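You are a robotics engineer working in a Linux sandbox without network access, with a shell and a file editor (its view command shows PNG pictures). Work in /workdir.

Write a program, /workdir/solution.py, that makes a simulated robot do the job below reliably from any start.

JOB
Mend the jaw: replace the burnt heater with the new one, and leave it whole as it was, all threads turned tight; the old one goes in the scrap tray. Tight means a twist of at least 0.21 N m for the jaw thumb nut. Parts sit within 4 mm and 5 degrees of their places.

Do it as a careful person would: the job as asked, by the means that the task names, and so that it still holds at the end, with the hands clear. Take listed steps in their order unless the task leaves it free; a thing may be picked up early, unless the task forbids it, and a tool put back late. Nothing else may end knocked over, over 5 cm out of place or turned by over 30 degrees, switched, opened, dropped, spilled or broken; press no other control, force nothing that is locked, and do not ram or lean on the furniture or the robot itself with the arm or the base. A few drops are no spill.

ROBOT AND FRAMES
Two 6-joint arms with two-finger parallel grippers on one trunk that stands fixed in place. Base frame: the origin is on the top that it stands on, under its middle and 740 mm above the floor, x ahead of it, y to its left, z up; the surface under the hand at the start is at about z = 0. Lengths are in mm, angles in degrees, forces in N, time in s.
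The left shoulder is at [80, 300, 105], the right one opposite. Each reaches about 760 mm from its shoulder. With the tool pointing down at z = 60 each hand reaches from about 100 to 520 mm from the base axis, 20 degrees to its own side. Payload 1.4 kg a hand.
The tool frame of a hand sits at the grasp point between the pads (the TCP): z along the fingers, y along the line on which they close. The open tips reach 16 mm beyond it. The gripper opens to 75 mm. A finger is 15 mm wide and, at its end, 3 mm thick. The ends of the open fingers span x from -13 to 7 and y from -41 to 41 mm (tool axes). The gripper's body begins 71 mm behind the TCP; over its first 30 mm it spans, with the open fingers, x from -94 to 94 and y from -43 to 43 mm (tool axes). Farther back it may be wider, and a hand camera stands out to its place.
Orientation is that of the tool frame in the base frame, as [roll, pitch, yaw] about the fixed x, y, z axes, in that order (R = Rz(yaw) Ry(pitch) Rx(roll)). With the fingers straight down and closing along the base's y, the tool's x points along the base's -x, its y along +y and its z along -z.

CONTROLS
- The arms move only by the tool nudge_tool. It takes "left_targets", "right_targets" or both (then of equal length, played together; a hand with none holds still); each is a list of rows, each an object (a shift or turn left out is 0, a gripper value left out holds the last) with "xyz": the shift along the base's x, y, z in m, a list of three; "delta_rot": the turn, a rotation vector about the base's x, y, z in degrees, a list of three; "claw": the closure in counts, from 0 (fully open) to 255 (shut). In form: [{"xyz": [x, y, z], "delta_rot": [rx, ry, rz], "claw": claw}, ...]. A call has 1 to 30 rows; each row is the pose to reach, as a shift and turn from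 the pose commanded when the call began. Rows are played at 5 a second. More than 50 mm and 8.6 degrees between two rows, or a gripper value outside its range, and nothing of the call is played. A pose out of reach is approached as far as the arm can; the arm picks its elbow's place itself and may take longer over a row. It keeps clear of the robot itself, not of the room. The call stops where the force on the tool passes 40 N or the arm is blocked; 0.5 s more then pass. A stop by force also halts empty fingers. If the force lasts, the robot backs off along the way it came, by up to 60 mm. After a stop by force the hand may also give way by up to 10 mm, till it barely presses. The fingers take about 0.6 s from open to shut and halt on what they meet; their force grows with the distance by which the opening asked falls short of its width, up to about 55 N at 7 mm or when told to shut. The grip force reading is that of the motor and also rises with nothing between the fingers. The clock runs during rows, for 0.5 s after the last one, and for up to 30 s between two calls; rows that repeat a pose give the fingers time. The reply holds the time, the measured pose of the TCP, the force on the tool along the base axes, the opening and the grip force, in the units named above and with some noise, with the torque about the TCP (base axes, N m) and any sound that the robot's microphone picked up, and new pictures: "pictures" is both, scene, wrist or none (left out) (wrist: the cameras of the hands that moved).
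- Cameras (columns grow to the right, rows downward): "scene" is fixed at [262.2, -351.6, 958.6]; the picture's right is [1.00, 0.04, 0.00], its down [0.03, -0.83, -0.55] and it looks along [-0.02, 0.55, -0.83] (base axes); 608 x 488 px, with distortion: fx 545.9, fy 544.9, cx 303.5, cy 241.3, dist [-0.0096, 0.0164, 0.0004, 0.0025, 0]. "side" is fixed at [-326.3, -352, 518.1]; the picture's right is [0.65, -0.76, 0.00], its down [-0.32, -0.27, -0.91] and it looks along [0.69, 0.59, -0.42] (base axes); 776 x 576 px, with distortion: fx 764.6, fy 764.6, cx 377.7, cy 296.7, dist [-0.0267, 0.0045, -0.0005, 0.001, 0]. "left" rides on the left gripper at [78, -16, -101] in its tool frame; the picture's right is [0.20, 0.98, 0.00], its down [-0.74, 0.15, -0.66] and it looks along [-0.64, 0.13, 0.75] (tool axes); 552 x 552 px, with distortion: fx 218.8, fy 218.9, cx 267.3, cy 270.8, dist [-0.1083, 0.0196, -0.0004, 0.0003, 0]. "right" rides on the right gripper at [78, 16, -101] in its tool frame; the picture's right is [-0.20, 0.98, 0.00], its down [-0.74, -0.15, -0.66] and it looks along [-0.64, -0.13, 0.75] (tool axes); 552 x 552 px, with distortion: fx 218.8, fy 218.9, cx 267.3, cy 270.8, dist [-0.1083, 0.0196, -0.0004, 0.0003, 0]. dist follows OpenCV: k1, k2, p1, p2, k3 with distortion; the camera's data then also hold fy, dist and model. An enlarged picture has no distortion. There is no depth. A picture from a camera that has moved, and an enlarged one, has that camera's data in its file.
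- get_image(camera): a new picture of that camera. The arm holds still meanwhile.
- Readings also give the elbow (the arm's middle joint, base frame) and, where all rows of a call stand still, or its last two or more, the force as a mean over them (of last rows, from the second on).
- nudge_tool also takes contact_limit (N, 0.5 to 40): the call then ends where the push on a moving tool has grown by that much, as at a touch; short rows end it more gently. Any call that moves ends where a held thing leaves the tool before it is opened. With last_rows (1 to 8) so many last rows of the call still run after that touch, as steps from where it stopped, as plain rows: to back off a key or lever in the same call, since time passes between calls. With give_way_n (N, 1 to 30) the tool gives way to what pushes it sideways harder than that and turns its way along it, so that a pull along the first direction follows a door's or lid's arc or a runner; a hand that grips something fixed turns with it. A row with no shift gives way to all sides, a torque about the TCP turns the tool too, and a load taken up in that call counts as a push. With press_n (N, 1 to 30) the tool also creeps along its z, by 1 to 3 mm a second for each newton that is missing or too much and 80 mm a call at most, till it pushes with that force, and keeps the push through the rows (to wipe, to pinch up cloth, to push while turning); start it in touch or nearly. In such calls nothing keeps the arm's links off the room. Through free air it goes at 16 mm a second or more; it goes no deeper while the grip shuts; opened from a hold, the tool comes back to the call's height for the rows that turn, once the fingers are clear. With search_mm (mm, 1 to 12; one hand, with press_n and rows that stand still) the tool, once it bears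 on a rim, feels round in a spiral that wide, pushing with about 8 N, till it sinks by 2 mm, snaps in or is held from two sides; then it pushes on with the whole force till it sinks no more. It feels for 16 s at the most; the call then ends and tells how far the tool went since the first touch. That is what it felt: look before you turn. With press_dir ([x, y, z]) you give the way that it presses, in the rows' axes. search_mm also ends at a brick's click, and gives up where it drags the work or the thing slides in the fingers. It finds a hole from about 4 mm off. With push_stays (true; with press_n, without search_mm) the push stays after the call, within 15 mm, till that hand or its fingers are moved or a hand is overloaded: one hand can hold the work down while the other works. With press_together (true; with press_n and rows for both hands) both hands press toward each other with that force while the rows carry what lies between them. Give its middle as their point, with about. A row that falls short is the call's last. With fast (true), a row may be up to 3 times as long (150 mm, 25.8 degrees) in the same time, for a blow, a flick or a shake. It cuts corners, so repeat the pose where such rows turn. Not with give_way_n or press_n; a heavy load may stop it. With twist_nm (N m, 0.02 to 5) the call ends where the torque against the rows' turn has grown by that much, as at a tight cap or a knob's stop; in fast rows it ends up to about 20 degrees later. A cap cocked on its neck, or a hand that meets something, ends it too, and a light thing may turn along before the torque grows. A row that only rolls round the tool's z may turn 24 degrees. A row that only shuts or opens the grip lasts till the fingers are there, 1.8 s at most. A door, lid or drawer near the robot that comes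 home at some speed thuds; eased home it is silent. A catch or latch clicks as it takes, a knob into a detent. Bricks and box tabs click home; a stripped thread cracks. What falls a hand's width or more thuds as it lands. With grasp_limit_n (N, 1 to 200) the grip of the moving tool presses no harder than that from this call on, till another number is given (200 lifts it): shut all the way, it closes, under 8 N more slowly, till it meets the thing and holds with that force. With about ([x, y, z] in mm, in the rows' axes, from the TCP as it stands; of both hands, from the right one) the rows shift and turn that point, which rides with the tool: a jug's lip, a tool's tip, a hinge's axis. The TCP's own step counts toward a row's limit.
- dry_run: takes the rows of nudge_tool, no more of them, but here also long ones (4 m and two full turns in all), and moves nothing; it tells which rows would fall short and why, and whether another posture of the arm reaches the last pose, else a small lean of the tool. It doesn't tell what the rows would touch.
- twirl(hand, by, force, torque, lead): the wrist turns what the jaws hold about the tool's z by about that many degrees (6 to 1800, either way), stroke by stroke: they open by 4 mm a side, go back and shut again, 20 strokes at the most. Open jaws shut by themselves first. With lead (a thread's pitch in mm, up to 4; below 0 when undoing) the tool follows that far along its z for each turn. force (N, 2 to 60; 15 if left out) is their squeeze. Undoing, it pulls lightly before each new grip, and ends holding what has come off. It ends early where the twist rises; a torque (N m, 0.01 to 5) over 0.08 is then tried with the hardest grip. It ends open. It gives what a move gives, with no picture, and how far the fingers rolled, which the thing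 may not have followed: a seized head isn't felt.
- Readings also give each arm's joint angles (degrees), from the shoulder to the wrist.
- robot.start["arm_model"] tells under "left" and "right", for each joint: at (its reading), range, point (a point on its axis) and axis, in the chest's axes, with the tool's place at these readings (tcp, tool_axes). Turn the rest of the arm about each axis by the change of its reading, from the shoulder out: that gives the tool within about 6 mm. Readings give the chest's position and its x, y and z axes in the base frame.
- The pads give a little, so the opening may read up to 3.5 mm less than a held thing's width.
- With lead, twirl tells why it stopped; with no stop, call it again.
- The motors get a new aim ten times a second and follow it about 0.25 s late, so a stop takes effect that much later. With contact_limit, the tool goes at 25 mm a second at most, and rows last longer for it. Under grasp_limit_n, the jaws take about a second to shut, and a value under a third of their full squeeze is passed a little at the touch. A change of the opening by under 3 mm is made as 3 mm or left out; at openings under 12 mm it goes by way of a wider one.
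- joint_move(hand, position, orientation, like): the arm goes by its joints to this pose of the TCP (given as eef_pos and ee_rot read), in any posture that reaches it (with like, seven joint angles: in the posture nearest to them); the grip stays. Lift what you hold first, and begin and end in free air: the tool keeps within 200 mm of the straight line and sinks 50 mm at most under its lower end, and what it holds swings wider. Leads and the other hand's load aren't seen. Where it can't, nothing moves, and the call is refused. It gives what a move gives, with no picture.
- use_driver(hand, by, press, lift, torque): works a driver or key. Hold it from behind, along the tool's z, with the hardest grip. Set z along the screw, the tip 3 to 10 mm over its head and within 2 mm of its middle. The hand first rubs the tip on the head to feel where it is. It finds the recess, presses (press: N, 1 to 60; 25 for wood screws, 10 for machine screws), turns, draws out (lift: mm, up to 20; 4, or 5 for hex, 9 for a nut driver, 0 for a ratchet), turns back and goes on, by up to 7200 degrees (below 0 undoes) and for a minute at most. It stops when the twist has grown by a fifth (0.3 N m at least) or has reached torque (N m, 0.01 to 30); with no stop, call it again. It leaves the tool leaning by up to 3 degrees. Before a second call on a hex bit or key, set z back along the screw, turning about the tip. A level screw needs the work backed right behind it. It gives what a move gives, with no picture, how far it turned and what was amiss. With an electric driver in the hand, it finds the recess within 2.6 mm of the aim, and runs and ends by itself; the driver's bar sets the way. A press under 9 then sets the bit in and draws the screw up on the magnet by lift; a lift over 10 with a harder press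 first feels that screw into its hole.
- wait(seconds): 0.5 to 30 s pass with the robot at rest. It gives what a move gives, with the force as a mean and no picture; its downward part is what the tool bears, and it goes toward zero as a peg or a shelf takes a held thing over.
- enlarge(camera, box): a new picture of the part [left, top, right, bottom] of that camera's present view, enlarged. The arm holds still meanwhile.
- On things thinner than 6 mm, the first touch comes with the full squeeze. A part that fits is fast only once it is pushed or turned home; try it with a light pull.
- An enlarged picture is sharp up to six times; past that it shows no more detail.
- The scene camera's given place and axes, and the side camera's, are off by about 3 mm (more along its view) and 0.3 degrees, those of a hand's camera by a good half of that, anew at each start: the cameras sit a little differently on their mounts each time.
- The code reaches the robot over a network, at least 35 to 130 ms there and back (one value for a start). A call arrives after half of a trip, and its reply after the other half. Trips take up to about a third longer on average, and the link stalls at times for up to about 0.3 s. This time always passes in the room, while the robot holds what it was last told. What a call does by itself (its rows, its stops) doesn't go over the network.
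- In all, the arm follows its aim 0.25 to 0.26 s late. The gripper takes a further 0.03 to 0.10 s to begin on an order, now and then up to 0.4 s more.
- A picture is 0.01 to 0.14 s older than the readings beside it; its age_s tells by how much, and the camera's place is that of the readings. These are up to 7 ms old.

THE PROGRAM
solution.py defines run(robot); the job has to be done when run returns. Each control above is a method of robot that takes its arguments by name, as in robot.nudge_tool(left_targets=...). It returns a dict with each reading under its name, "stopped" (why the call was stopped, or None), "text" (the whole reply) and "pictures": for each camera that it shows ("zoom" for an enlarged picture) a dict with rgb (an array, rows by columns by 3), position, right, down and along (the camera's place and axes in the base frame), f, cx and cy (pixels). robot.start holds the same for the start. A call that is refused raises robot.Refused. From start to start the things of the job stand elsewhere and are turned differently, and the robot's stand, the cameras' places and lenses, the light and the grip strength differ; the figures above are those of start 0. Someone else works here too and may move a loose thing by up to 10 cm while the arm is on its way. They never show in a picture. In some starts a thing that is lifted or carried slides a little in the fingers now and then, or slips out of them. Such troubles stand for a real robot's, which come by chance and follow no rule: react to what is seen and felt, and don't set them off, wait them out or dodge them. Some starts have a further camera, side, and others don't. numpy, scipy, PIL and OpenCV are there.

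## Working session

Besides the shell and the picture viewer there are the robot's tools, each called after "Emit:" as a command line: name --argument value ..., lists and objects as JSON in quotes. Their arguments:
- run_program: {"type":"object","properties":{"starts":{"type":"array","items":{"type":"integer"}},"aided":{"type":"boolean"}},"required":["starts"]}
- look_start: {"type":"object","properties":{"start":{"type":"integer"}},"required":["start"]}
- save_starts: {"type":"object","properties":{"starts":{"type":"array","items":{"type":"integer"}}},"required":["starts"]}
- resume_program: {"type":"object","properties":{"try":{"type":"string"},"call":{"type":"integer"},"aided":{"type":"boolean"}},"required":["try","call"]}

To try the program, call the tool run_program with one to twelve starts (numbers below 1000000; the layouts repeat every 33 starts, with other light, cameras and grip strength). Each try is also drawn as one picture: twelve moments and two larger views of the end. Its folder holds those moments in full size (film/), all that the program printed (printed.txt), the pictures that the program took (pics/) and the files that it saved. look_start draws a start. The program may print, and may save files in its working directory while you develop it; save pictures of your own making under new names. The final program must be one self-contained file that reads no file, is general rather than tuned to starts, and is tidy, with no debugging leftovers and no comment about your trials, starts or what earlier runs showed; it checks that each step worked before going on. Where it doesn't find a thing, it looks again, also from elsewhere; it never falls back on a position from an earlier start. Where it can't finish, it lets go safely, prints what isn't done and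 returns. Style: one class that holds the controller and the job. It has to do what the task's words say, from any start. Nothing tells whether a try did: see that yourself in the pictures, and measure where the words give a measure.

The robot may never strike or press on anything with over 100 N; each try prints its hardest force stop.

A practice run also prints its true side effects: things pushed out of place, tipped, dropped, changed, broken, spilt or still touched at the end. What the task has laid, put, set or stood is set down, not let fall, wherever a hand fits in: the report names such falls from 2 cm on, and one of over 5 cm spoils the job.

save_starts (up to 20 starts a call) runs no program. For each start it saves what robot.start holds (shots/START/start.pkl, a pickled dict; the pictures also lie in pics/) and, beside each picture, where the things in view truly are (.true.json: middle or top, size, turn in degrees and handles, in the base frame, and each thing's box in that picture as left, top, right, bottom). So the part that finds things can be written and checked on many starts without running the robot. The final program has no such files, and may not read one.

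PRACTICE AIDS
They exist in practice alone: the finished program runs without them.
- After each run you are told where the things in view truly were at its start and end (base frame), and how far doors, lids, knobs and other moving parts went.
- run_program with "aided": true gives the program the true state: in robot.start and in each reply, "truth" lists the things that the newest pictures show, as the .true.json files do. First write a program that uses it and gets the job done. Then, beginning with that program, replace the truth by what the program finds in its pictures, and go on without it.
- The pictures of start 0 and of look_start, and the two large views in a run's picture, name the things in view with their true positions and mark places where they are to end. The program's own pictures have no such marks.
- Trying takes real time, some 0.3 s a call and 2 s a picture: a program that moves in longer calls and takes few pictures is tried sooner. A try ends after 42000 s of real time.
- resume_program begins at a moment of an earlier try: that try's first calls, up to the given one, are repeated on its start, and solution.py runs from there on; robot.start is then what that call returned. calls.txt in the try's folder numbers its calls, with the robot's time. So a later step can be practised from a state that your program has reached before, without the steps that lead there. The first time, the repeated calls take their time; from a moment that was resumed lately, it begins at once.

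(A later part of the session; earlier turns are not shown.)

```bash
cd /workdir && sed -n 1,400p src/6_job.py
```

```text
# ------------------------------------------------------------------------------------------------ the job

HANDS = ('left', 'right')
LEVEL = (20, 20, 1.5, 0.4, 0.4, 12)  # how free a thing on the table is in a picture from afar
STROKE = 210  # how far the wrist turns a nut in one grip
LOOSE = 7  # how high over its seat a nut stands on the tip of its stud
TIGHT = 0.3  # the twist in N m that counts as tight, with room for the wrist's own friction

# How each loose part is held: the gripped point, the width there, the opening of the fingers and their squeeze.
Grip = namedtuple('Grip', 'point width opening squeeze')
GRIPS = {'bar': Grip((0, 0, 22.5), 13.5, 34, 50),
         **{name: Grip((-1, 0, 0), 12.2, 28, 50) for name in ('burnt heater', 'new heater')},
         **{name: Grip((0, 0, 19), 27.4, 42, 55) for name in STUDS}}


class JawMender:
    """Controls the arm and does the job. A step that has to be begun anew raises InterruptedError."""

    def __init__(self, robot):
        self.robot, self.readings = robot, robot.start
        self.lenses = {name: picture_of(data, camera_of(data)) for name, data in robot.start['pictures'].items()}
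        self.mounts = {hand: inv(reading_of(robot.start, hand)) @ self.lenses[hand].pose for hand in HANDS}
        self.hand = self.arm = self.reading = None
        self.eye = np.eye(4)
        self.errors, self.doubt = np.zeros(len(ERROR_SPREAD)), np.diag(ERROR_SPREAD ** 2)
        self.places = {}
        self.held = self.in_hand = None

    # ---------------------------------------------------------------- where the hand is

    def note(self, readings):
        self.readings, self.reading = readings, reading_of(readings, self.hand)

    def opening(self):
        return self.readings[f'{self.hand}_gripper_width']

    def terms(self):
        return error_terms(self.arm, np.array(self.readings[f'{self.hand}_joint angles'])[self.arm.used])

    def tool(self):
        """The true pose of the hand, as far as it is known."""
        return stepped(self.reading, self.terms() @ self.errors)

    def aim(self, target):
        """The reading at which the hand truly is at the target, and the joints' margin there."""
        reading = stepped(target, -self.terms() @ self.errors)
        angles, margin = inverse(self.arm, reading)
        return stepped(target, -error_terms(self.arm, angles) @ self.errors), margin

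    def place_of(self, name):
        return self.tool() @ self.in_hand if name == self.held else self.places[name]

    def things(self, *but):
        """All that stands about, as one shape."""
        return union(TRUNK, *(placed(KINDS[name].shape, T) for name, T in self.places.items() if name not in but))

    def body(self, opening=None):
        """The hand with what it holds, in the tool's axes."""
        load = placed(KINDS[self.held].shape, self.in_hand) if self.held else NOTHING
        return union(hand_shape(opening or self.opening()), CAMERA, load)

    # ---------------------------------------------------------------- moving

    def send(self, steps, claw=None, **options):
        """Plays shifts and turns counted from the present pose; tells whether the call was stopped."""
        rows = [{'xyz': list(step[:3] / 1000), 'delta_rot': list(step[3:])} for step in steps]
        if claw is not None:
            rows[0]['claw'] = round(255 * (1 - claw / 75))
        self.note(self.robot.nudge_tool(**{f'{self.hand}_targets': rows}, **options))
        if self.held and claw is None and self.opening() < GRIPS[self.held].width - 6:
            name = self.held
            self.places[name], self.held = self.place_of(name), None
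            raise InterruptedError(f'the {name} slipped from the fingers')
        return bool(self.readings['stopped'])

    def follow(self, waypoints, mm=30, **options):
        """Moves through true poses in rows of so many mm; tells whether the arm was stopped on the way."""
        waypoints = [self.tool(), *waypoints]
        path = [T for ends in zip(waypoints, waypoints[1:]) for T in between(self.arm, *ends, mm, 7.5)]
        for first in range(0, len(path), 30):
            now = self.reading
            if self.send([gap(now, self.aim(T)[0]) for T in path[first:first + 30]], **options):
                return True
        return False

    def settle(self, target, within=0.9):
        """Moves straight to a pose nearby and takes out what the soft joints leave over."""
        for _ in range(3):
            if norm(gap(self.tool(), target)) < within:
                break
            if self.follow([target], mm=12):
                raise InterruptedError('the hand met something')

    def leant(self, T):
        """This pose, with the fingers leaning outward by as much as the wrist needs to get there."""
        axis = pose(turn=outward(self.arm, T) * UP)[:3, 1]
        poses = (stepped(T, np.r_[0, 0, 0, -lean * axis]) for lean in range(0, 46, 3))
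        return next((U for U in poses if self.aim(U)[1] > 1), T)

    def travel(self, target):
        """Goes to a pose, no higher over the things than it takes to keep clear of them."""
        start, body, things = self.tool(), self.body(), self.things()
        needed = min(14, *(clearance(placed(body, T), things) - 1 for T in (start, target)))
        for height in max(start[2, 3], target[2, 3]) + np.arange(0, 150, 10):
            ends = [raised(T, height - T[2, 3]) for T in (start, target)]
            way = [self.leant(T) for T in (ends[0], *between(self.arm, *ends, 25, 14))]
            if all(clearance(placed(body, T), things, needed + 1) >= needed for T in way):
                break
        if self.follow([*way, target]):
            raise InterruptedError('the arm was stopped on its way')
        self.settle(target, within=2)

    def rise(self, by):
        self.follow([self.leant(raised(self.tool(), by))], mm=6)

    def lower(self, target, beyond):
        """Feels its way down to a pose and so much beyond it; tells how far above the pose it came to rest."""
        for limit in (6, 10):
            stopped = self.follow([raised(target, -beyond)], mm=2, contact_limit=limit)
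            short = self.tool()[2, 3] - target[2, 3]
            if not stopped or short < 2.5:
                break
        return short

    def roll(self, by, rise=0, rate=22, **options):
        """Turns the hand about the upright through its fingers; tells whether it was stopped."""
        start, axis = self.tool(), -self.reading[:3, 2]
        origin = self.aim(start)[0]
        for count in range(math.ceil(abs(by) / rate), 31):
            steps = np.outer(np.arange(count + 1) / count, (0, 0, rise, 0, 0, by))
            shifts = np.array([gap(origin, self.aim(stepped(start, step))[0])[:3] for step in steps])
            if np.linalg.norm(np.diff(shifts, axis=0), axis=1).max() < 1.9:  # more, and a row is not a pure roll
                break
        return self.send(np.c_[shifts, np.outer(steps[:, 5], axis)][1:], **options)

    def open(self, width):
        if self.held:
            self.places[self.held], self.held = self.place_of(self.held), None
        self.send([np.zeros(6)], claw=width)

    def shut(self, name, squeeze=None):
        """Shuts the fingers on a part and checks by their opening that they have it."""
        grip = GRIPS[name]
        self.send([np.zeros(6)], claw=0, grasp_limit_n=squeeze or grip.squeeze)
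        if abs(self.opening() - grip.width) > 3:
            raise InterruptedError(f'the fingers missed the {name}')
        self.held, self.in_hand = name, centred(inv(self.tool()) @ self.places.pop(name))

    # ---------------------------------------------------------------- looking

    def shoot(self, camera, part=None):
        if camera == self.hand:
            self.note(self.robot.wait(seconds=0.5))
        reply = self.robot.enlarge(camera=camera, box=part) if part else self.robot.get_image(camera=camera)
        data = reply['pictures']['zoom' if part else camera]
        return picture_of(data, self.tool() @ self.eye @ self.mounts[camera] if camera == self.hand else camera_of(data))

    def zoom(self, camera, shape, T, slack):
        """An enlarged picture of a shape, or None where it would be out of view."""
        lens = self.lenses[camera]
        if camera == self.hand:
            lens.pose = self.tool() @ self.eye @ self.mounts[camera]
        part = zoom_box(lens, shape, T, slack)
        return part and self.shoot(camera, part)

    def in_the_way(self, *but):
        """All that may hide the named things from a camera."""
        if not self.hand:
            return self.things(*but)
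        load = placed(KINDS[self.held].shape, self.in_hand) if self.held not in (None, *but) else NOTHING
        return union(self.things(*but), placed(union(hand_shape(self.opening()), load), self.tool()))

    def calibrate_eye(self):
        """Measures where the hand's camera truly sits, from where it sees the open fingers."""
        fingers = hand_shape(self.opening())
        picture = self.zoom(self.hand, edges_of(fingers), self.tool(), 6)
        fit = fit_shape(picture, fingers, self.tool(), 7, (5, 5, 5, 0.2, 0.2, 0.2))
        if fit.support > 0.6:
            self.eye = inv(fit.pose) @ self.tool() @ self.eye
        return fit.support > 0.6

    def take_fix(self, slack=6, parts=('bar',)):
        """Learns from a picture of the jaw where the hand truly is; tells whether the jaw was made out."""
        jaw = self.places['jaw']
        parts = [name for name in parts if self.is_home(name)]
        landmark = union(JAW.shape, *(placed(KINDS[name].shape, inv(jaw) @ self.places[name]) for name in parts))
        picture = self.zoom(self.hand, landmark, jaw, slack + 4)
        if not picture:
            return False
        spread = np.r_[[slack] * 3, [1 + slack / 6] * 3]
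        fit = fit_shape(picture, landmark, jaw, slack, spread, self.in_the_way('jaw', *parts))
        if fit.support < 0.55 or fit.length < 200:
            return False
        tool, terms = self.tool(), self.terms()
        lever = np.kron(np.eye(2), jaw[:3, :3])
        lever[:3, 3:] = np.radians(np.cross(jaw[:3, :3].T, tool[:3, 3] - apply(jaw, landmark.edges[:, :3].mean(0)))).T
        noise = lever @ np.linalg.inv(fit.firm) @ lever.T + np.diag([0.1] * 3 + [0.04] * 3) ** 2
        seen = gap(tool, jaw @ inv(fit.pose) @ tool) + self.errors[-6:]
        self.errors[-6:] = self.doubt[-6:] = self.doubt[:, -6:] = 0
        self.doubt[-6:, -6:] = np.diag(ERROR_SPREAD[-6:] ** 2)
        gain = self.doubt @ terms.T @ np.linalg.inv(terms @ self.doubt @ terms.T + noise)
        self.errors += gain @ seen
        self.doubt -= gain @ terms @ self.doubt
        return True

    def measure(self, name, slack=5):
        """Measures a thing near the place where it is thought to be; tells whether it is there."""
        kind = KINDS[name]
        picture = self.zoom(self.hand, kind.shape, self.place_of(name), slack + 3)
        if not picture:
            return False
        if kind is NUT:
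            spread = slack, slack, slack, 2, 2, 0.01
        elif kind.shape is HEATER:
            spread = (slack, 0.3, 0.03, 0.01, 0.3, 0.2) if name == self.held else (slack, slack, 0.03, 0.01, 0.02, 5)
        else:
            spread = (slack, 0.3, 1.5, 0.1, 1.5, 0.2) if name == self.held else (slack, slack, 2, 0.1, 0.2, 5)
        others = self.in_the_way(name)
        fit = fit_shape(picture, kind.shape, self.place_of(name), slack, spread, others)
        if fit.support < 0.33 or likeness(picture, kind.patches, fit.pose, others) < 0:
            return False
        if name == self.held:
            self.in_hand = inv(self.tool()) @ fit.pose
        else:
            self.places[name] = fit.pose
        return True

    def spot(self, kind, camera, middle, reach):
        """The pose of a thing on the table round middle, in a camera's view, or None."""
        others, small = self.in_the_way(), kind is NUT
        for score, place in scan(self.shoot(camera), kind.patches + kind.border, middle, reach, 2 if small else 4):
            place = raised(place, kind.ways[0][2, 3])
            free = clearance(placed(kind.shape, place), others) > -4
            picture = score > 0.25 and free and self.zoom(camera, kind.shape, place, 30)
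            if picture:
                spread = LEVEL if camera not in HANDS else (25, 25, 8, 3, 3, 12)
                fit = max((fit_shape(picture, kind.shape, levelled(place) @ way, 22, spread, others)
                           for way in kind.ways), key=merit)
                if fit.support > 0.5 and likeness(picture, kind.patches, fit.pose, others) > 0.3:
                    return fit.pose
        return None

    def find(self, name, kind, middle, reach, lookouts):
        """Looks for a thing with the fixed cameras and from one look-out after another; tells whether it was seen."""
        self.places.pop(name, None)
        fixed = [camera for camera in self.lenses if camera not in HANDS]
        for lookout in lookouts:
            if lookout is not None:
                self.travel(self.leant(lookout))
            for camera in fixed if lookout is None else [self.hand, *fixed]:
                place = self.spot(kind, camera, middle, reach)
                if place is not None:
                    self.places[name] = place
                    return True
        return False

    def lookouts(self, spots):
        """Poses for the hand's camera over these places, given in the jaw's axes, each with a turn of the hand."""
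        points = [(apply(self.places['jaw'], (x, y, 150)), yaw) for x, y, yaw in spots]
        return [hand_pose(point, bearing(point - self.arm.points[0]) + yaw) for point, yaw in points]

    def find_big(self, name, kind):
        spots = ((0, 0), (-120, 25), (120, -25), (-220, 60), (220, -60), (0, 90), (0, -90))
        if not self.find(name, kind, (300, 0), 520, [None, *self.lookouts((x, -90, yaw) for x, yaw in spots)]):
            raise RuntimeError(f'the {name} was not found')
        self.places[name] = levelled(self.places[name])

    def seek(self, name):
        """Finds a loose part again, beginning where it was last known to be."""
        if self.measure(name, 12):
            return
        last = self.places[name][:3, 3]
        x, y, _ = apply(inv(self.places['jaw']), last)
        spots = [(x + dx, np.clip(y + dy, -150, -20), yaw)
                 for dx, dy, yaw in ((0, -20, 0), (0, -20, 70), (0, -20, -70), (-110, -60, 30), (110, -60, -30))]
        if not self.find(name, KINDS[name], last, 260, self.lookouts(spots)):
            raise RuntimeError(f'the {name} is lost')

    # ---------------------------------------------------------------- picking up and putting down

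    def home(self, name):
        """The pose of a part in the whole jaw."""
        return self.places['jaw'] @ pose((*STUDS[name], NUT_Z) if name in STUDS
                                         else BAR_Z * UP if name == 'bar' else GROOVE_Z * UP)

    def is_home(self, name, mm=3, degrees=3):
        if name not in self.places:
            return False
        home, place = self.home(name), self.places[name]
        axis = 2 if name in STUDS else 0
        return norm(gap(home, place)[:3]) < mm and slant(home[:3, axis], place[:3, axis]) < degrees

    def awkwardness(self, T, body, things):
        """How tight it is for the arm and the hand at this pose and a little above it; inf if it can't be done."""
        margin = min(self.aim(T)[1], self.aim(raised(T, 30))[1])
        if margin < 2:
            return math.inf
        room = clearance(placed(body, T), things, 15)
        return math.inf if room < 0 else max(0, 15 - margin) / 2 + (15 - room) / 2

    def choose_grasp(self, name, goals):
        """The grasp, in the part's axes, that suits both its present place and one of the goals."""
        grip, here, things = GRIPS[name], self.places[name], self.things(name)
        body = union(hand_shape(grip.opening), CAMERA)
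        ways = itertools.product(range(0, 360, 15), (0,)) if name in STUDS else itertools.product((0, 180), (0, 10, 20, 30))
        options = []
        for yaw, lean in ways:
            grasp = hand_pose(grip.point, yaw, lean)
            cost = self.awkwardness(here @ grasp, body, things) + lean / 8
            if name in STUDS:
                cost += abs(heading(self.arm, here @ grasp) - outward(self.arm, here)) / 60
            elif cost < math.inf:
                cost += min(self.awkwardness(goal @ grasp, body, things) + extra for extra, goal in goals)
            options.append((cost, grasp))
        cost, grasp = min(options, key=lambda option: option[0])
        if cost == math.inf:
            raise RuntimeError(f'the {name} lies where the hand cannot take it')
        return grasp

    def choose_goal(self, goals):
        """The one of the goals for the held part that suits the arm best."""
        body, things = union(hand_shape(GRIPS[self.held].opening), CAMERA), self.things()
        best = math.inf, None
        for extra, goal in sorted(goals, key=lambda option: option[0]):
            if extra < best[0]:
                cost = extra + self.awkwardness(goal @ inv(self.in_hand), body, things)
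                best = min(best, (cost, goal), key=lambda option: option[0])
        if best[1] is None:
            raise RuntimeError(f'there is no way to put the {self.held} down')
        return best[1]

    def near_jaw(self):
        return norm((self.tool() - self.places['jaw'])[:2, 3]) < 90

    def pick(self, name, goals):
        """Takes a part up, in a grasp that suits its goals."""
        if self.held == name:
            return
        grasp = self.choose_grasp(name, goals)
        self.open(GRIPS[name].opening)
        self.travel(self.leant(raised(self.places[name] @ grasp, 40)))
        on_rest = norm(gap(self.places[name], self.places['rest'] @ ON_REST)[:3]) < 8
        for slack, height in ((15, 18), (4, 12)):
            if self.near_jaw():
                self.take_fix()
            elif on_rest and self.measure('rest', slack + 8):
                self.places[name] = self.places['rest'] @ ON_REST
            if not self.measure(name, slack):
                raise InterruptedError(f'the {name} is not where it was')
            target = self.places[name] @ grasp
            self.settle(raised(target, height), within=1.2)
        if self.lower(target, 0) > 3:
            raise InterruptedError(f'the fingers met something above the {name}')
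        self.shut(name)
        self.rise(32)

    def hold_over(self, goal, height, within):
        """Brings the held part over its goal, by what the camera sees of both."""
        for _ in range(4):
            self.settle(raised(goal, height) @ inv(self.in_hand), within * 0.7)
            if self.near_jaw():
                self.take_fix()
            if not self.measure(self.held):
                self.measure(self.held, 12)
            if norm(gap(self.place_of(self.held), raised(goal, height))[[0, 1, 5]]) < within:
                break

    def set_down(self, goal, height, within, beyond):
        """Lowers the held part onto its goal from so high above it, and checks by touch that it got there."""
        self.travel(self.leant(raised(goal, height + 12) @ inv(self.in_hand)))
        self.hold_over(goal, height + 12, 3)
        if within < 3:
            self.hold_over(goal, height, within)
        if self.lower(goal @ inv(self.in_hand), beyond) > (3.5 if within < 3 else 7):
            self.rise(height)
            raise InterruptedError(f'the {self.held} did not go down')

    def let_go(self):
        """Opens the fingers, takes them off the part and looks where it lies."""
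        name = self.held
        self.open(GRIPS[name].opening)
        self.rise(30)
        if self.near_jaw():
            self.take_fix(parts=())
        if not self.measure(name, 8):
            raise InterruptedError(f'the {name} is not where it was put')

    def put(self, goal, height, within=3, beyond=8):
        self.set_down(goal, height, within, beyond)
        self.in_hand = inv(self.tool()) @ goal
        self.let_go()

    def free_places(self, name):
        """Places on the table in front of the jaw where a part has room, each with its cost."""
        jaw, things, here = self.places['jaw'], self.things(name), self.place_of(name)
        if name in STUDS and self.is_home('bar'):
            things = union(things, placed(BAR.shape, jaw @ pose((0, -110, 0))))
        places = []
        for x, y in itertools.product(range(-200, 201, 25), (-110, -130, -155, -180)):
            place = jaw @ pose((x, y, 0))
```

```bash
cd /workdir && sed -n 400,900p src/6_job.py; cat mk dev/harness.py dev/s_all.py
```

```text
            place = jaw @ pose((x, y, 0))
            room = clearance(placed(KINDS[name].shape, place), things, 45)
            if room > 25 and norm((place[:3, 3] - self.arm.points[0])[:2]) > 170:
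                places.append((norm((place - here)[:2, 3]) / 40 + (45 - room) / 4, place))
        return sorted(places, key=lambda option: option[0])[:8]

    def facing(self, goal, yaw):
        """The goal of a held nut, turned about its axis so that the hand faces so far from straight outward."""
        now = heading(self.arm, self.tool()) - bearing(self.place_of(self.held)[:, 0])
        return pose(goal[:3, 3], (outward(self.arm, goal) + yaw - now) * UP)

    # ---------------------------------------------------------------- the threads

    def nut_height(self, name):
        return (self.place_of(name) - self.home(name))[2, 3]

    def on_stud(self, name):
        return (name != self.held and norm((self.places[name] - self.home(name))[:2, 3]) < 3
                and -3 < self.nut_height(name) < LOOSE + 4)

    def over_nut(self, name, yaw):
        """The hand's pose on a nut that is on its stud, facing so far from straight outward."""
        home = self.home(name)
        return hand_pose(apply(home, GRIPS[name].point) + self.nut_height(name) * UP, outward(self.arm, home) + yaw)

    def fix_if_doubtful(self):
        terms = self.terms()[:3, :-6]
        if np.trace(terms @ self.doubt[:-6, :-6] @ terms.T) > 0.6 ** 2:
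            self.take_fix()

    def straddle(self, name, yaw):
        """Puts the open fingers round a nut on its stud; tells how high over its seat the nut stands."""
        self.open(GRIPS[name].opening)
        if norm(gap(self.tool(), self.over_nut(name, yaw))[:3]) > 8:
            self.travel(self.leant(raised(self.over_nut(name, yaw), 32)))
            self.take_fix(10)
            self.settle(raised(self.over_nut(name, yaw), 20), within=1.5)
        else:
            self.fix_if_doubtful()
            self.roll(heading(self.arm, self.over_nut(name, yaw)) - heading(self.arm, self.tool()))
        self.settle(self.over_nut(name, yaw), within=1.8)
        self.fix_if_doubtful()
        if not self.measure(name) or not self.on_stud(name):
            raise InterruptedError(f'the {name} is not on its stud')
        return self.nut_height(name)

    def unscrew(self, name):
        """Turns a nut until a light pull lifts it off its stud; ends holding it."""
        for _ in range(25):
            height = self.straddle(name, -STROKE / 2)
            self.shut(name, None if height > 1 else 200)
            self.roll(STROKE, rise=PITCH * STROKE / 360)
            if height > LOOSE - 1:
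                before = self.tool()
                self.follow([raised(before, 9)], mm=1.5, contact_limit=9)
                if self.measure(name, 8) and self.nut_height(name) > height + 5:
                    self.rise(12)
                    return
                self.follow([before])
        raise RuntimeError(f'the {name} does not come off')

    def tighten(self, name):
        """Turns a nut that is nearly down until the pads slip on it; tells whether that took a twist to spare."""
        self.shut(name)
        self.roll(30 - STROKE, rise=-0.7, rate=9, twist_nm=0.2)
        twists = []
        for _ in range(6):
            self.roll(-4)
            twists.append(self.readings[f'{self.hand}_torque'][2])
            if len(twists) > 1 and not 0.12 < np.mean(twists[-2:]) < 0.55:
                break
        print(f'{name}: twist {np.mean(twists[-4:]):.2f} N m')
        return np.mean(twists[-4:]) > TIGHT

    # ---------------------------------------------------------------- the steps

    def use(self, hand):
        self.hand, self.arm = hand, arm_of(self.robot.start, hand)
        self.note(self.robot.wait(seconds=0.5))

    def survey(self):
        """Finds the jaw, takes the arm nearest to it, and finds the new heater and the tray."""
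        for hand in HANDS:
            self.use(hand)
            start = self.tool()
            around = [hand_pose(start[:3, 3] + 110 * UP, yaw, 20) for yaw in (0, -50, 50)]
            found = self.find('jaw', CLOSED_JAW, (300, 0), 520, [None, *around])
            if norm(gap(self.tool(), start)) > 5:
                self.travel(start)
            if found:
                break
        else:
            raise RuntimeError('the jaw was not found')
        self.places['jaw'] = jaw = levelled(self.places['jaw'])
        self.places.update({name: self.home(name) for name in ('bar', 'burnt heater', *STUDS)})
        self.use(min(HANDS, key=lambda hand: norm(arm_of(self.robot.start, hand).points[0] - jaw[:3, 3])))
        calibrated = self.calibrate_eye()
        for lookout in self.lookouts(((0, -15, 0), (-40, -50, 30), (40, -50, -30))):
            self.travel(self.leant(raised(lookout, -20)))
            calibrated = calibrated or self.calibrate_eye()
            if calibrated and self.take_fix(30, parts=('bar', 'burnt heater', *STUDS)):
                break
        else:
            raise RuntimeError('the jaw cannot be made out from the hand')
        self.find_big('rest', FULL_REST)
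        self.places['new heater'] = self.places['rest'] @ ON_REST
        self.find_big('tray', TRAY)

    def take_off(self, name):
        """Takes a nut or the bar off the jaw and sets it down in front of it."""
        if name in STUDS and self.on_stud(name):
            self.unscrew(name)
        elif name != self.held and self.places[name][2, 3] < 35:
            return
        self.pick(name, self.free_places(name))
        goals = self.free_places(name)
        if name in STUDS:
            goals = [(cost + abs(yaw) / 60, self.facing(goal, yaw)) for cost, goal in goals for yaw in range(-90, 91, 30)]
        self.put(self.choose_goal(goals), 8)

    def in_tray(self):
        return [(0, self.places['tray'] @ pose(turn=yaw * UP) @ pose((-25, 0, 11.5))) for yaw in (0, 180)]

    def is_scrapped(self, name):
        ends = apply(inv(self.places['tray']) @ self.place_of(name), [(-55, 0, 0), (105, 0, 0)])
        return name != self.held and (np.abs(ends) < (103, 53, 28)).all()

    def scrap(self, name):
        if self.is_scrapped(name):
            return
        self.pick(name, self.in_tray())
        self.travel(self.leant(raised(self.choose_goal(self.in_tray()), 55) @ inv(self.in_hand)))
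        if not self.measure('tray', 25):
            self.find_big('tray', TRAY)
        self.put(self.choose_goal(self.in_tray()), 35)
        if not self.is_scrapped(name):
            raise InterruptedError(f'the {name} does not lie in the tray')

    def lay_in(self, name):
        """Lays the heater in the groove a little short of its end, and slides it home."""
        home = self.home(name)
        self.pick(name, [(0, home)])
        self.set_down(home @ pose((4.5, 0, 0)), 12, 1.2, 5)
        self.follow([pose(home[:3, :3] @ (-9, 0, 0.7)) @ self.tool()], mm=1.5, contact_limit=8)
        self.in_hand = inv(self.tool()) @ home
        self.let_go()
        if not self.is_home(name, mm=2.5):
            raise InterruptedError(f'the {name} does not lie in its groove')

    def close(self, name):
        """Lowers the bar over its studs onto the heater."""
        self.pick(name, [(0, self.home(name))])
        self.put(self.home(name), 27, 1.2, 4)
        if not self.is_home(name, mm=2.5):
            raise InterruptedError(f'the {name} does not sit on the jaw')

    def screw_on(self, name):
        """Starts a nut on its stud under a light push, runs it down with a light grip and tightens it."""
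        if not self.on_stud(name):
            self.pick(name, [])
            self.set_down(self.facing(raised(self.home(name), LOOSE), STROKE / 2), 7, 1.2, 4)
            self.roll(-STROKE, rise=-3)
        heights = []
        for _ in range(25):
            heights.append(self.straddle(name, STROKE / 2))
            if heights[-1] < 1:
                if self.tighten(name):
                    return
            elif len(heights) > 3 and heights[-1] > heights[-4] - 0.8:
                self.unscrew(name)
                raise InterruptedError(f'the {name} does not run down its thread')
            else:
                self.shut(name, 20)
                self.roll(-STROKE, rise=-1.5)
        raise RuntimeError(f'the {name} does not get tight')

    def persist(self, step, name):
        """Does a step with a part. After a mishap it gets clear, finds the part again and begins anew."""
        for _ in range(6):
            try:
                return step(name)
            except InterruptedError as mishap:
                print(mishap)
                if not self.held:
                    self.open(GRIPS[name].opening)
                    self.rise(25)
                    self.seek(name)
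        raise RuntimeError(f'too many mishaps with the {name}')

    def withdraw(self):
        self.open(GRIPS['first nut'].opening)
        self.rise(45)
        self.travel(self.leant(self.lookouts([(0, -60, 0)])[0]))
        self.take_fix(parts=())
        for name in ('bar', *STUDS):
            if not self.measure(name) or not self.is_home(name):
                raise RuntimeError(f'the {name} is not in its place')

    def mend(self):
        self.survey()
        for name in (*STUDS, 'bar'):
            self.persist(self.take_off, name)
        self.persist(self.scrap, 'burnt heater')
        self.persist(self.lay_in, 'new heater')
        self.persist(self.close, 'bar')
        for name in STUDS:
            self.persist(self.screw_on, name)
        self.withdraw()


def run(robot):
    JawMender(robot).mend()
#!/usr/bin/env python3
"""mk final | mk SCRIPT [RUN STEP [LAST]]"""
import sys,glob,pickle,base64,zlib,os
src=''.join(open(f).read() for f in sorted(glob.glob('/workdir/src/[1-9]_*.py')))
a=sys.argv[1:]
if a[0]!='final':
    state=None; calls=0; first=0; last=int(a[3]) if len(a)>3 else 99
    if len(a)>1 and a[1]!='-':
        d=glob.glob(f'/workdir/runs/{a[1]}*')[0]; first=a[2]
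        calls,st=pickle.load(open(f'{d}/ckpt_{first}.pkl','rb')); state=base64.b64encode(zlib.compress(pickle.dumps(st))).decode()
        print('resume',d[9:],'call',calls); first=int(first) if first.isdigit() else 0
    traced='spot calibrate_eye choose_grasp choose_goal travel pick set_down let_go hold_over lower straddle unscrew find seek tighten stand_up'.split()
    src+=f'\n\nSTATE={state!r}\nCALLS0={calls}\nFIRST,LAST={first},{last}\nTRACED={traced}\n'+open('/workdir/dev/harness.py').read()+open(f'/workdir/dev/s_{a[0]}.py').read()
open('/workdir/solution.py','w').write(src); compile(src,'solution.py','exec'); os.system('date')


# ================================================================ development harness (not in the final program)
import base64, pickle, time, traceback, zlib
np.set_printoptions(precision=2, suppress=True, linewidth=250)
FITS = []
_fit_shape = fit_shape
def fit_shape(picture, shape, guess, slack, spread, others=NOTHING):
    fit = _fit_shape(picture, shape, guess, slack, spread, others)
    p = {k: v for k, v in vars(picture).items() if k not in ('rgb', 'tones')}
    FITS.append(dict(jpg=cv2.imencode('.jpg', picture.rgb, [1, 93])[1], p=p, shape=(shape.edges.astype(np.float32), shape.solids), guess=guess, slack=slack, spread=spread, others=[(a.astype(np.float32), b, c) for a, b, c in others.solids], fit=tuple(fit), tag=DEV.tag))
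    DEV.last = f'[fit {len(FITS)-1} sup {fit.support:.2f} len {fit.length:.0f} d {gap(guess, fit.pose)}]'
    return fit
_likeness = likeness
def likeness(*a):
    v = _likeness(*a); DEV.last += f' like {v:.2f}'; return v
DEV = SimpleNamespace(tag='', last='', calls=CALLS0, lines=[], pics=0)
def log(*a):
    DEV.lines.append(' '.join(str(x) for x in a))
class Proxy:
    def __init__(s, robot): s._r = robot; s.start = robot.start; s.Refused = robot.Refused
    def __getattr__(s, name):
        def call(**k):
            r = getattr(s._r, name)(**k); DEV.calls += 1; DEV.pics += name in ('enlarge', 'get_image')
            return r
        return call
class Dev(JawMender):
    def J(s, T):
        U = inv(s.places['jaw']) @ T if 'jaw' in s.places else T
        return U
    def where(s):
        U = s.J(s.tool()); r = s.readings; h = s.hand
        return f"#{DEV.calls} t{r['clock']} J{U[:3,3]} z{U[:2,2]*57.3} yaw {bearing(U[:,1])-90:.1f} F{r[h+'_force']} Tz {r[h+'_torque'][2]} w{s.opening()} g{r[h+'_grasp_force']}"
    def send(s, steps, claw=None, **o):
        try: return super().send(steps, claw, **o)
        finally:
            note = [l for l in s.readings['text'].split('\n') if not l.startswith(('left_', 'right_', 'chest', 'clock')) and 'joints allow' not in l]
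            log('   ', len(steps), 'rows', steps[-1], '' if claw is None else f'claw {claw}', o or '', '->', s.where(), *[n[:200] for n in note])
    def take_fix(s, *a, **k):
        before = s.tool(); DEV.tag = 'fix'; DEV.last = ''; ok = super().take_fix(*a, **k)
        log('  fix', ok, DEV.last, 'change', gap(before, s.tool())); return ok
    def measure(s, name, *a, **k):
        DEV.tag = name; DEV.last = ''; ok = super().measure(name, *a, **k)
        log('  measure', name, ok, DEV.last, 'J', gap(np.eye(4), s.J(s.place_of(name))), f'in hand {s.in_hand[:3,3]}' if s.held == name else ''); return ok
def traced(name):
    def method(s, *a, **k):
        log(' >', name, *[x for x in a if isinstance(x, (str, int, float))]); DEV.last = ''; DEV.tag = name
        out = getattr(JawMender, name)(s, *a, **k)
        if name in ('spot', 'calibrate_eye'): log(' <', name, DEV.last, gap(np.eye(4), s.eye if name != 'spot' or out is None else out))
        if name == 'choose_grasp': log(' < grasp', gap(np.eye(4), out), 'lean', slant(-out[:3, 2]))
        if name == 'lower': log(' < short', round(out, 2))
        return out
    method.__name__ = name; setattr(Dev, name, method)
for _n in TRACED: hasattr(JawMender, _n) and traced(_n)
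_print = print
def print(*a):
    log("PRINT", *a); _print(*a)
def run(robot):
    job = Dev(Proxy(robot)) if STATE is None else Dev.__new__(Dev)
    if STATE is not None:
        vars(job).update(pickle.loads(zlib.decompress(base64.b64decode(STATE)))); job.robot = Proxy(robot); job.readings = job.robot.wait(seconds=0.5); job.reading = reading_of(job.readings, job.hand)
    def checkpoint(k):
        state = {a: b for a, b in vars(job).items() if a not in ('robot', 'readings') and not callable(b)}
        state['lenses'] = {c: SimpleNamespace(**{a: b for a, b in vars(l).items() if a not in ('rgb', 'tones')}) for c, l in job.lenses.items()}
        pickle.dump((DEV.calls, state), open(f'ckpt_{k}.pkl', 'wb'))
    t0 = time.time()
    try:
        script(job, checkpoint)
    except BaseException:
        log(traceback.format_exc()); print(traceback.format_exc()[-400:])
    finally:
        open('trace.txt', 'w').write('\n'.join(DEV.lines)); pickle.dump(FITS, open('fits.pkl', 'wb'))
        print('calls', DEV.calls, 'pics', DEV.pics, 'clock', job.readings['clock'], 'real', round(time.time() - t0))
def script(job, checkpoint):
    k = [0]
    def wrap(name):
        inner = getattr(job, name)
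        def call(*a):
            if DEV.depth: return inner(*a)
            n = k[0]; k[0] += 1
            if FIRST <= n <= LAST:
                log('==', n, name, *[getattr(x, '__name__', x) for x in a]); DEV.depth = 1
                try: out = inner(*a)
                finally: DEV.depth = 0
                checkpoint(n + 1); return out
        setattr(job, name, call)
    DEV.depth = 0
    for name in ('survey', 'persist', 'withdraw'): wrap(name)
    job.mend()
    print('all done')
```

```bash
cd /workdir && ls runs | tail -20; grep -n "==\|PRINT\|measure\|fix" runs/022_start4*/trace.txt | cut -c1-230 | head -80
```

```text
018_start1
019_start0
019_start2
019_start3
020_start0
020_start2
020_start6
021_start1
022_start10
022_start11
022_start12
022_start13
022_start14
022_start3
022_start4
022_start5
022_start6
022_start7
022_start8
022_start9
1:== 0 survey
9:  fix True [fit 3 sup 0.79 len 1098 d [  7.09 -17.44   5.26  -4.07  -0.49   3.15]] change [-5.89  8.85 -5.02  4.06  0.5  -3.15]
24:== 1 persist take_off first nut
30:  fix True [fit 20 sup 0.65 len 926 d [-0.44  0.41 -1.98 -0.29  0.63 -0.12]] change [-0.89 -1.08  2.13  0.28 -0.6   0.09]
33:  fix True [fit 21 sup 0.63 len 898 d [-1.14  1.   -0.4  -0.25  0.14  0.17]] change [ 0.73 -1.58  0.24  0.19 -0.02 -0.17]
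34:  measure first nut True [fit 22 sup 0.61 len 163 d [-0.32 -0.01 -0.58  0.21  0.62 -0.  ]] like 0.90 J [44.78 19.76 63.42 -0.29  0.59 -0.  ] 
39:  fix True [fit 23 sup 0.72 len 651 d [ 2.4  -1.55  2.13  0.01 -0.48 -0.17]] change [-1.57  1.67 -2.5   0.02  0.46  0.17]
42:  fix True [fit 24 sup 0.62 len 895 d [-1.34  0.08 -1.51 -0.1   0.16  0.11]] change [ 0.91 -0.33  1.54  0.09 -0.15 -0.11]
43:  measure first nut True [fit 25 sup 0.64 len 180 d [-1.43  1.81 -2.39  0.07 -1.02  0.  ]] like 0.90 J [ 45.19  19.71  63.96  -0.36   0.3  179.27] 
48:  fix True [fit 26 sup 0.71 len 692 d [ 1.16 -0.51  1.92  0.08 -0.18 -0.06]] change [-0.73  0.74 -1.92 -0.06  0.17  0.05]
50:  measure first nut True [fit 27 sup 0.60 len 162 d [-1.1   0.22 -3.83 -0.2  -0.89  0.01]] like 1.00 J [44.21 19.16 62.81 -1.15  1.05 -1.28] 
55:  fix True [fit 28 sup 0.72 len 612 d [ 0.17  0.15 -0.01  0.   -0.03  0.05]] change [-0.1  -0.2   0.08  0.    0.03 -0.05]
58:  measure first nut True [fit 29 sup 0.60 len 173 d [-0.31  0.64 -1.26  0.4  -1.99  0.  ]] like 1.00 J [ 43.93  19.3   63.65   0.26   1.56 179.74] 
65:  measure first nut True [fit 30 sup 0.62 len 180 d [-0.64  0.93 -1.48 -0.27 -1.75  0.01]] like 0.90 J [43.91 19.74 64.75 -0.43 -0.   -0.57] 
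71:  measure first nut True [fit 31 sup 0.62 len 183 d [-0.17  0.24 -1.43  0.18 -1.13  0.  ]] like 1.00 J [ 44.95  19.41  65.31   0.08   0.51 179.52] 
78:  measure first nut True [fit 32 sup 0.62 len 183 d [ 0.19  0.11 -1.22  0.97 -1.54 -0.01]] like 1.00 J [45.38 19.4  66.17 -0.08  0.19  0.1 ] 
84:  measure first nut True [fit 33 sup 0.61 len 183 d [-0.08 -0.64 -1.97  0.66 -1.06  0.  ]] like 0.90 J [ 45.2   19.09  66.69  -0.03   0.23 179.41] 
91:  measure first nut True [fit 34 sup 0.63 len 182 d [-0.18  0.49 -1.7   0.4  -1.62 -0.  ]] like 1.00 J [43.87 19.65 67.56 -0.3   0.22  0.72] 
98:  measure first nut True [fit 35 sup 0.63 len 182 d [ 0.17 -0.22 -1.48  0.89 -0.96 -0.01]] like 1.00 J [ 45.17  19.41  68.34   0.47   0.26 179.51] 
105:  measure first nut True [fit 36 sup 0.61 len 183 d [ 0.23 -0.4  -1.37  0.61 -1.16 -0.  ]] like 1.00 J [44.9  19.24 69.36 -0.42  0.3  -0.6 ] 
112:  measure first nut True [fit 37 sup 0.63 len 180 d [-0.86  0.28 -1.75  0.37 -1.18  0.  ]] like 0.90 J [ 43.93  19.8   69.46   0.23   0.73 179.61] 
118:  measure first nut True [fit 38 sup 0.64 len 182 d [-0.31 -0.11 -1.96 -0.14 -1.29  0.01]] like 1.00 J [46.23 19.27 69.39 -0.33 -0.14 -0.18] 
125:  measure first nut True [fit 39 sup 0.60 len 182 d [ 1.17 -0.97 -0.59  0.32 -1.92  0.01]] like 1.00 J [  45.35   19.     69.65   -0.15   -0.7  -179.71] 
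131:  measure first nut True [fit 40 sup 0.63 len 181 d [ 0.45 -1.23 -2.59  0.11 -0.97  0.  ]] like 1.00 J [45.56 18.77 69.14 -0.37  0.   -0.08] 
137:  measure first nut True [fit 41 sup 0.63 len 182 d [ 0.08 -1.43 -1.88  0.19 -1.09  0.01]] like 1.00 J [  45.32   19.05   69.08    0.33   -0.51 -179.89] 
144:  measure first nut True [fit 42 sup 0.61 len 182 d [ 0.36 -0.45 -1.41  0.7  -1.56  0.01]] like 1.00 J [45.61 19.1  69.42 -0.43 -0.02  0.39] 
150:  measure first nut True [fit 43 sup 0.62 len 182 d [ 0.67 -1.45 -2.24  0.39 -1.05  0.  ]] like 1.00 J [ 45.63  19.04  69.22   0.1    0.68 179.59] 
156:  measure first nut True [fit 44 sup 0.61 len 182 d [ 0.86 -1.68 -1.35  0.46 -1.21  0.  ]] like 0.80 J [45.54 19.51 69.41 -0.25  0.09  0.31] 
163:  measure first nut True [fit 45 sup 0.61 len 182 d [ 1.05 -1.31 -2.49  0.99 -1.31 -0.01]] like 1.00 J [  45.5    19.52   69.38   -0.58   -0.49 -179.71] 
169:  measure first nut True [fit 46 sup 0.59 len 179 d [ 0.93 -1.9  -2.02  0.18 -0.84 -0.  ]] like 0.90 J [45.72 19.46 69.41 -0.33  0.16 -0.16] 
176:  measure first nut True [fit 47 sup 0.60 len 182 d [-0.13  0.58 -1.43 -0.29 -1.9   0.01]] like 0.90 J [  44.14   19.14   69.27   -0.09   -0.64 -179.86] 
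182:  measure first nut True [fit 48 sup 0.61 len 179 d [ 1.08 -1.29 -2.73 -0.41 -1.12  0.  ]] like 0.90 J [45.04 19.66 69.29 -0.26  0.27 -0.23] 
188:  measure first nut True [fit 49 sup 0.61 len 180 d [ 0.56 -0.96 -2.26 -0.7  -1.64  0.01]] like 0.90 J [  45.76   19.31   68.97   -0.53   -0.75 -179.73] 
195:  measure first nut True [fit 50 sup 0.59 len 181 d [-0.15 -0.06 -2.72 -0.77 -2.17 -0.  ]] like 0.90 J [43.72 19.78 69.38 -0.28  0.71  0.29] 
222:PRINT ~~^^^^
```

```bash
cd /workdir && tail -30 runs/022_start6*/trace.txt | cut -c1-260; echo; grep -n -B28 -A14 "does not sit" runs/022_start3*/trace.txt | cut -c1-260
```

```text
Traceback (most recent call last):
  File "solution.py", line 1272, in run
    script(job, checkpoint)
    ~~~~~~^^^^^^^^^^^^^^^^^
  File "solution.py", line 1293, in script
    job.mend()
    ~~~~~~~~^^
  File "solution.py", line 1194, in mend
    self.withdraw()
    ~~~~~~~~~~~~~^^
  File "solution.py", line 1287, in call
    try: out = inner(*a)
               ~~~~~^^^^
  File "solution.py", line 1183, in withdraw
    raise RuntimeError(f'the {name} is not in its place')
RuntimeError: the second nut is not in its place

PRINT ^^
  File "solution.py", line 1293, in script
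    job.mend()
    ~~~~~~~~^^
  File "solution.py", line 1194, in mend
    self.withdraw()
    ~~~~~~~~~~~~~^^
  File "solution.py", line 1287, in call
    try: out = inner(*a)
               ~~~~~^^^^
  File "solution.py", line 1183, in withdraw
    raise RuntimeError(f'the {name} is not in its place')
RuntimeError: the second nut is not in its place

380-    2 rows [  1.46  -0.02 -22.39   0.85   0.09  -0.04]   -> #347 t431.4 J[   0.21 -129.38   49.01] z[-0.5  -0.15] yaw 0.2 F[0.3, 0.9, -0.3] Tz -0.03 w34.4 g0.1
381-  measure bar True [fit 76 sup 0.72 len 373 d [-0.05 -0.29 -0.16 -0.03 -0.03 -0.06]] like 1.00 J [   0.36 -129.75   -0.88   -0.02    0.32   -0.03] 
382-    1 rows [ 0.11 -0.29 -6.33  0.04 -0.28 -0.2 ]   -> #350 t433.3 J[   0.85 -129.82   42.04] z[-0.41  0.25] yaw 0.1 F[0.0, 0.9, 0.2] Tz 0.0 w34.4 g0.0
383- > lower 0
384-    6 rows [ -0.16   0.31 -11.59  -0.25   0.15  -0.09]  {'contact_limit': 6} -> #351 t435.1 J[   0.64 -129.06   31.28] z[-0.4   0.26] yaw 0.2 F[0.1, 0.2, 0.5] Tz -0.01 w34.4 g0.1
385- < short 0.66
386-    1 rows [0. 0. 0. 0. 0. 0.] claw 0 {'grasp_limit_n': 50} -> #352 t436.1 J[  -0.47 -129.07   31.18] z[-0.4   0.16] yaw 0.3 F[1.2, -0.7, 3.2] Tz -0.02 w13.6 g54.6
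387-    6 rows [-0.11 -0.   32.37  0.01 -0.03 -0.  ]   -> #353 t437.8 J[   0.98 -128.57   60.44] z[-0.42  0.23] yaw 0.2 F[-0.4, 0.4, -3.7] Tz 0.04 w13.6 g54.4
388- > set_down 27 1.2 4
389- > travel
390-    10 rows [87.84 93.1  59.72 -0.31  0.24 -0.15]   -> #354 t440.4 J[ -0.74   1.1  121.31] z[-0.02  0.09] yaw -0.0 F[-2.2, -0.3, -3.7] Tz 0.0 w13.6 g53.9
391- > hold_over 39 3
392-  fix True [fit 77 sup 0.72 len 412 d [-0.54  0.88  0.18  0.19  0.02  0.07]] change [ 0.34 -0.59 -0.18 -0.03 -0.17 -0.05]
393-  measure bar True [fit 78 sup 0.74 len 353 d [-0.88  0.82  0.09 -0.38 -0.38  0.  ]] like 0.88 J [-0.17  0.99 89.28  0.18 -0.73 -0.09] in hand [ 0.16 -0.04 31.96]
394- > hold_over 27 1.2
395-    2 rows [ -0.08  -1.04 -12.29   0.39   0.64   0.1 ]   -> #359 t443.9 J[  0.15  -1.57 109.49] z[-0.17 -0.41] yaw -0.2 F[0.0, -0.4, -3.2] Tz -0.01 w13.6 g54.3
396-    1 rows [ 1.42  0.86 -0.49  0.6   0.    0.19]   -> #360 t444.6 J[  1.58  -0.94 108.97] z[-0.39 -0.12] yaw 0.0 F[-0.6, -0.4, -2.6] Tz -0.02 w13.6 g53.9
397-    1 rows [-0.08  1.46  0.01  0.25  0.07 -0.  ]   -> #361 t445.4 J[  0.95  -0.16 107.87] z[-0.48 -0.02] yaw -0.0 F[0.5, -0.7, -2.0] Tz 0.0 w13.6 g53.9
398-  fix True [fit 79 sup 0.73 len 408 d [ 0.24 -0.54 -0.11  0.05  0.07 -0.17]] change [-0.49  0.52  0.04 -0.04  0.    0.17]
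399-  measure bar True [fit 80 sup 0.75 len 350 d [-0.04  0.05 -0.12  0.15  0.16 -0.02]] like 0.88 J [-0.31  0.21 76.02  0.04  0.07  0.24] in hand [ 0.22 -0.03 32.08]
400- > lower 4
401-    16 rows [  0.28  -0.23 -30.11  -0.08  -0.01  -0.25]  {'contact_limit': 6} -> #366 t451.9 J[ 0.08  0.02 82.05] z[-0.46  0.15] yaw 0.2 F[0.6, 0.5, 0.8] Tz 0.01 w13.6 g54.4 stopped in row 16 (right hand): the force on the tool changed by as much as was as
402- < short -0.02
403- > let_go
404-    1 rows [0. 0. 0. 0. 0. 0.] claw 34  -> #367 t452.8 J[-0.31  0.81 82.02] z[-1.06  0.25] yaw 0.0 F[-1.6, 0.0, -0.8] Tz 0.02 w33.6 g0.0
405-    5 rows [-0.22 -0.09 30.07  0.   -0.01  0.  ]   -> #368 t454.4 J[ -0.07   1.17 110.86] z[-1.16  0.14] yaw 0.0 F[0.2, 0.4, -0.9] Tz -0.05 w33.6 g0.0
406-  fix True [fit 81 sup 0.74 len 473 d [ 0.53 -0.67  0.03 -0.26  0.14 -0.01]] change [-0.56  0.32  0.04  0.15 -0.12  0.  ]
407-  measure bar True [fit 82 sup 0.69 len 371 d [-3.61  3.44  0.49 -0.15 -0.16  0.05]] like 1.00 J [-4.98 -0.12 50.49  0.01 -0.22  0.05] 
408:PRINT the bar does not sit on the jaw
409-    1 rows [0. 0. 0. 0. 0. 0.] claw 34  -> #373 t457.8 J[ -0.69   1.01 111.  ] z[-1.18  0.34] yaw 0.0 F[0.1, 1.0, -0.4] Tz 0.02 w33.6 g0.0
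410-    5 rows [-0.22 -0.08 24.97 -0.    0.    0.  ]   -> #374 t459.4 J[ -1.5    0.86 135.72] z[-1.18  0.44] yaw 0.1 F[-1.0, -0.9, 0.0] Tz 0.01 w33.6 g0.0
411- > seek bar
412-  measure bar True [fit 83 sup 0.67 len 372 d [-0.01  0.9   1.01 -0.07 -0.07  0.13]] like 1.00 J [-5.62  0.51 51.49  0.01 -0.32  0.18] 
413- > pick bar
414- > choose_grasp bar
415- < grasp [   0.    -0.    31.5 -180.     0.     0. ] lean 0.0
416-    1 rows [0. 0. 0. 0. 0. 0.] claw 34  -> #377 t461.4 J[ -1.43   0.93 135.81] z[-1.18  0.44] yaw 0.1 F[0.4, -0.2, -0.8] Tz -0.01 w33.6 g0.2
417- > travel
418-    28 rows [  -3.37    3.65  -14.6    -1.11    6.87 -179.83]   -> #378 t467.7 J[ -7.2   -0.1  124.21] z[ 0.21 -0.2 ] yaw -180.3 F[0.8, -0.3, 1.0] Tz -0.04 w33.6 g0.0
419-    1 rows [ 1.46 -0.55 -1.18  0.07 -0.25  0.51]   -> #379 t468.5 J[ -6.01   0.66 123.12] z[ 0.6  -0.11] yaw -179.6 F[0.8, 0.6, 0.8] Tz -0.04 w33.6 g0.1
420-  fix True [fit 84 sup 0.80 len 480 d [-0.01  0.06  0.   -0.2  -0.23  0.22]] change [ 0.5  -0.33 -0.13  0.05  0.29 -0.21]
421-  measure bar True [fit 85 sup 0.79 len 357 d [ 3.88 -3.94 -0.88  0.    0.01 -0.17]] like 1.00 J [-0.1   0.46 50.62  0.01 -0.31  0.01] 
422-    2 rows [  3.67  -3.83 -22.86   0.24  -0.19  -0.16]   -> #384 t472.0 J[ -0.82   0.07 100.67] z[0.35 0.1 ] yaw -180.0 F[1.5, -0.3, 1.2] Tz -0.01 w33.6 g0.0
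```

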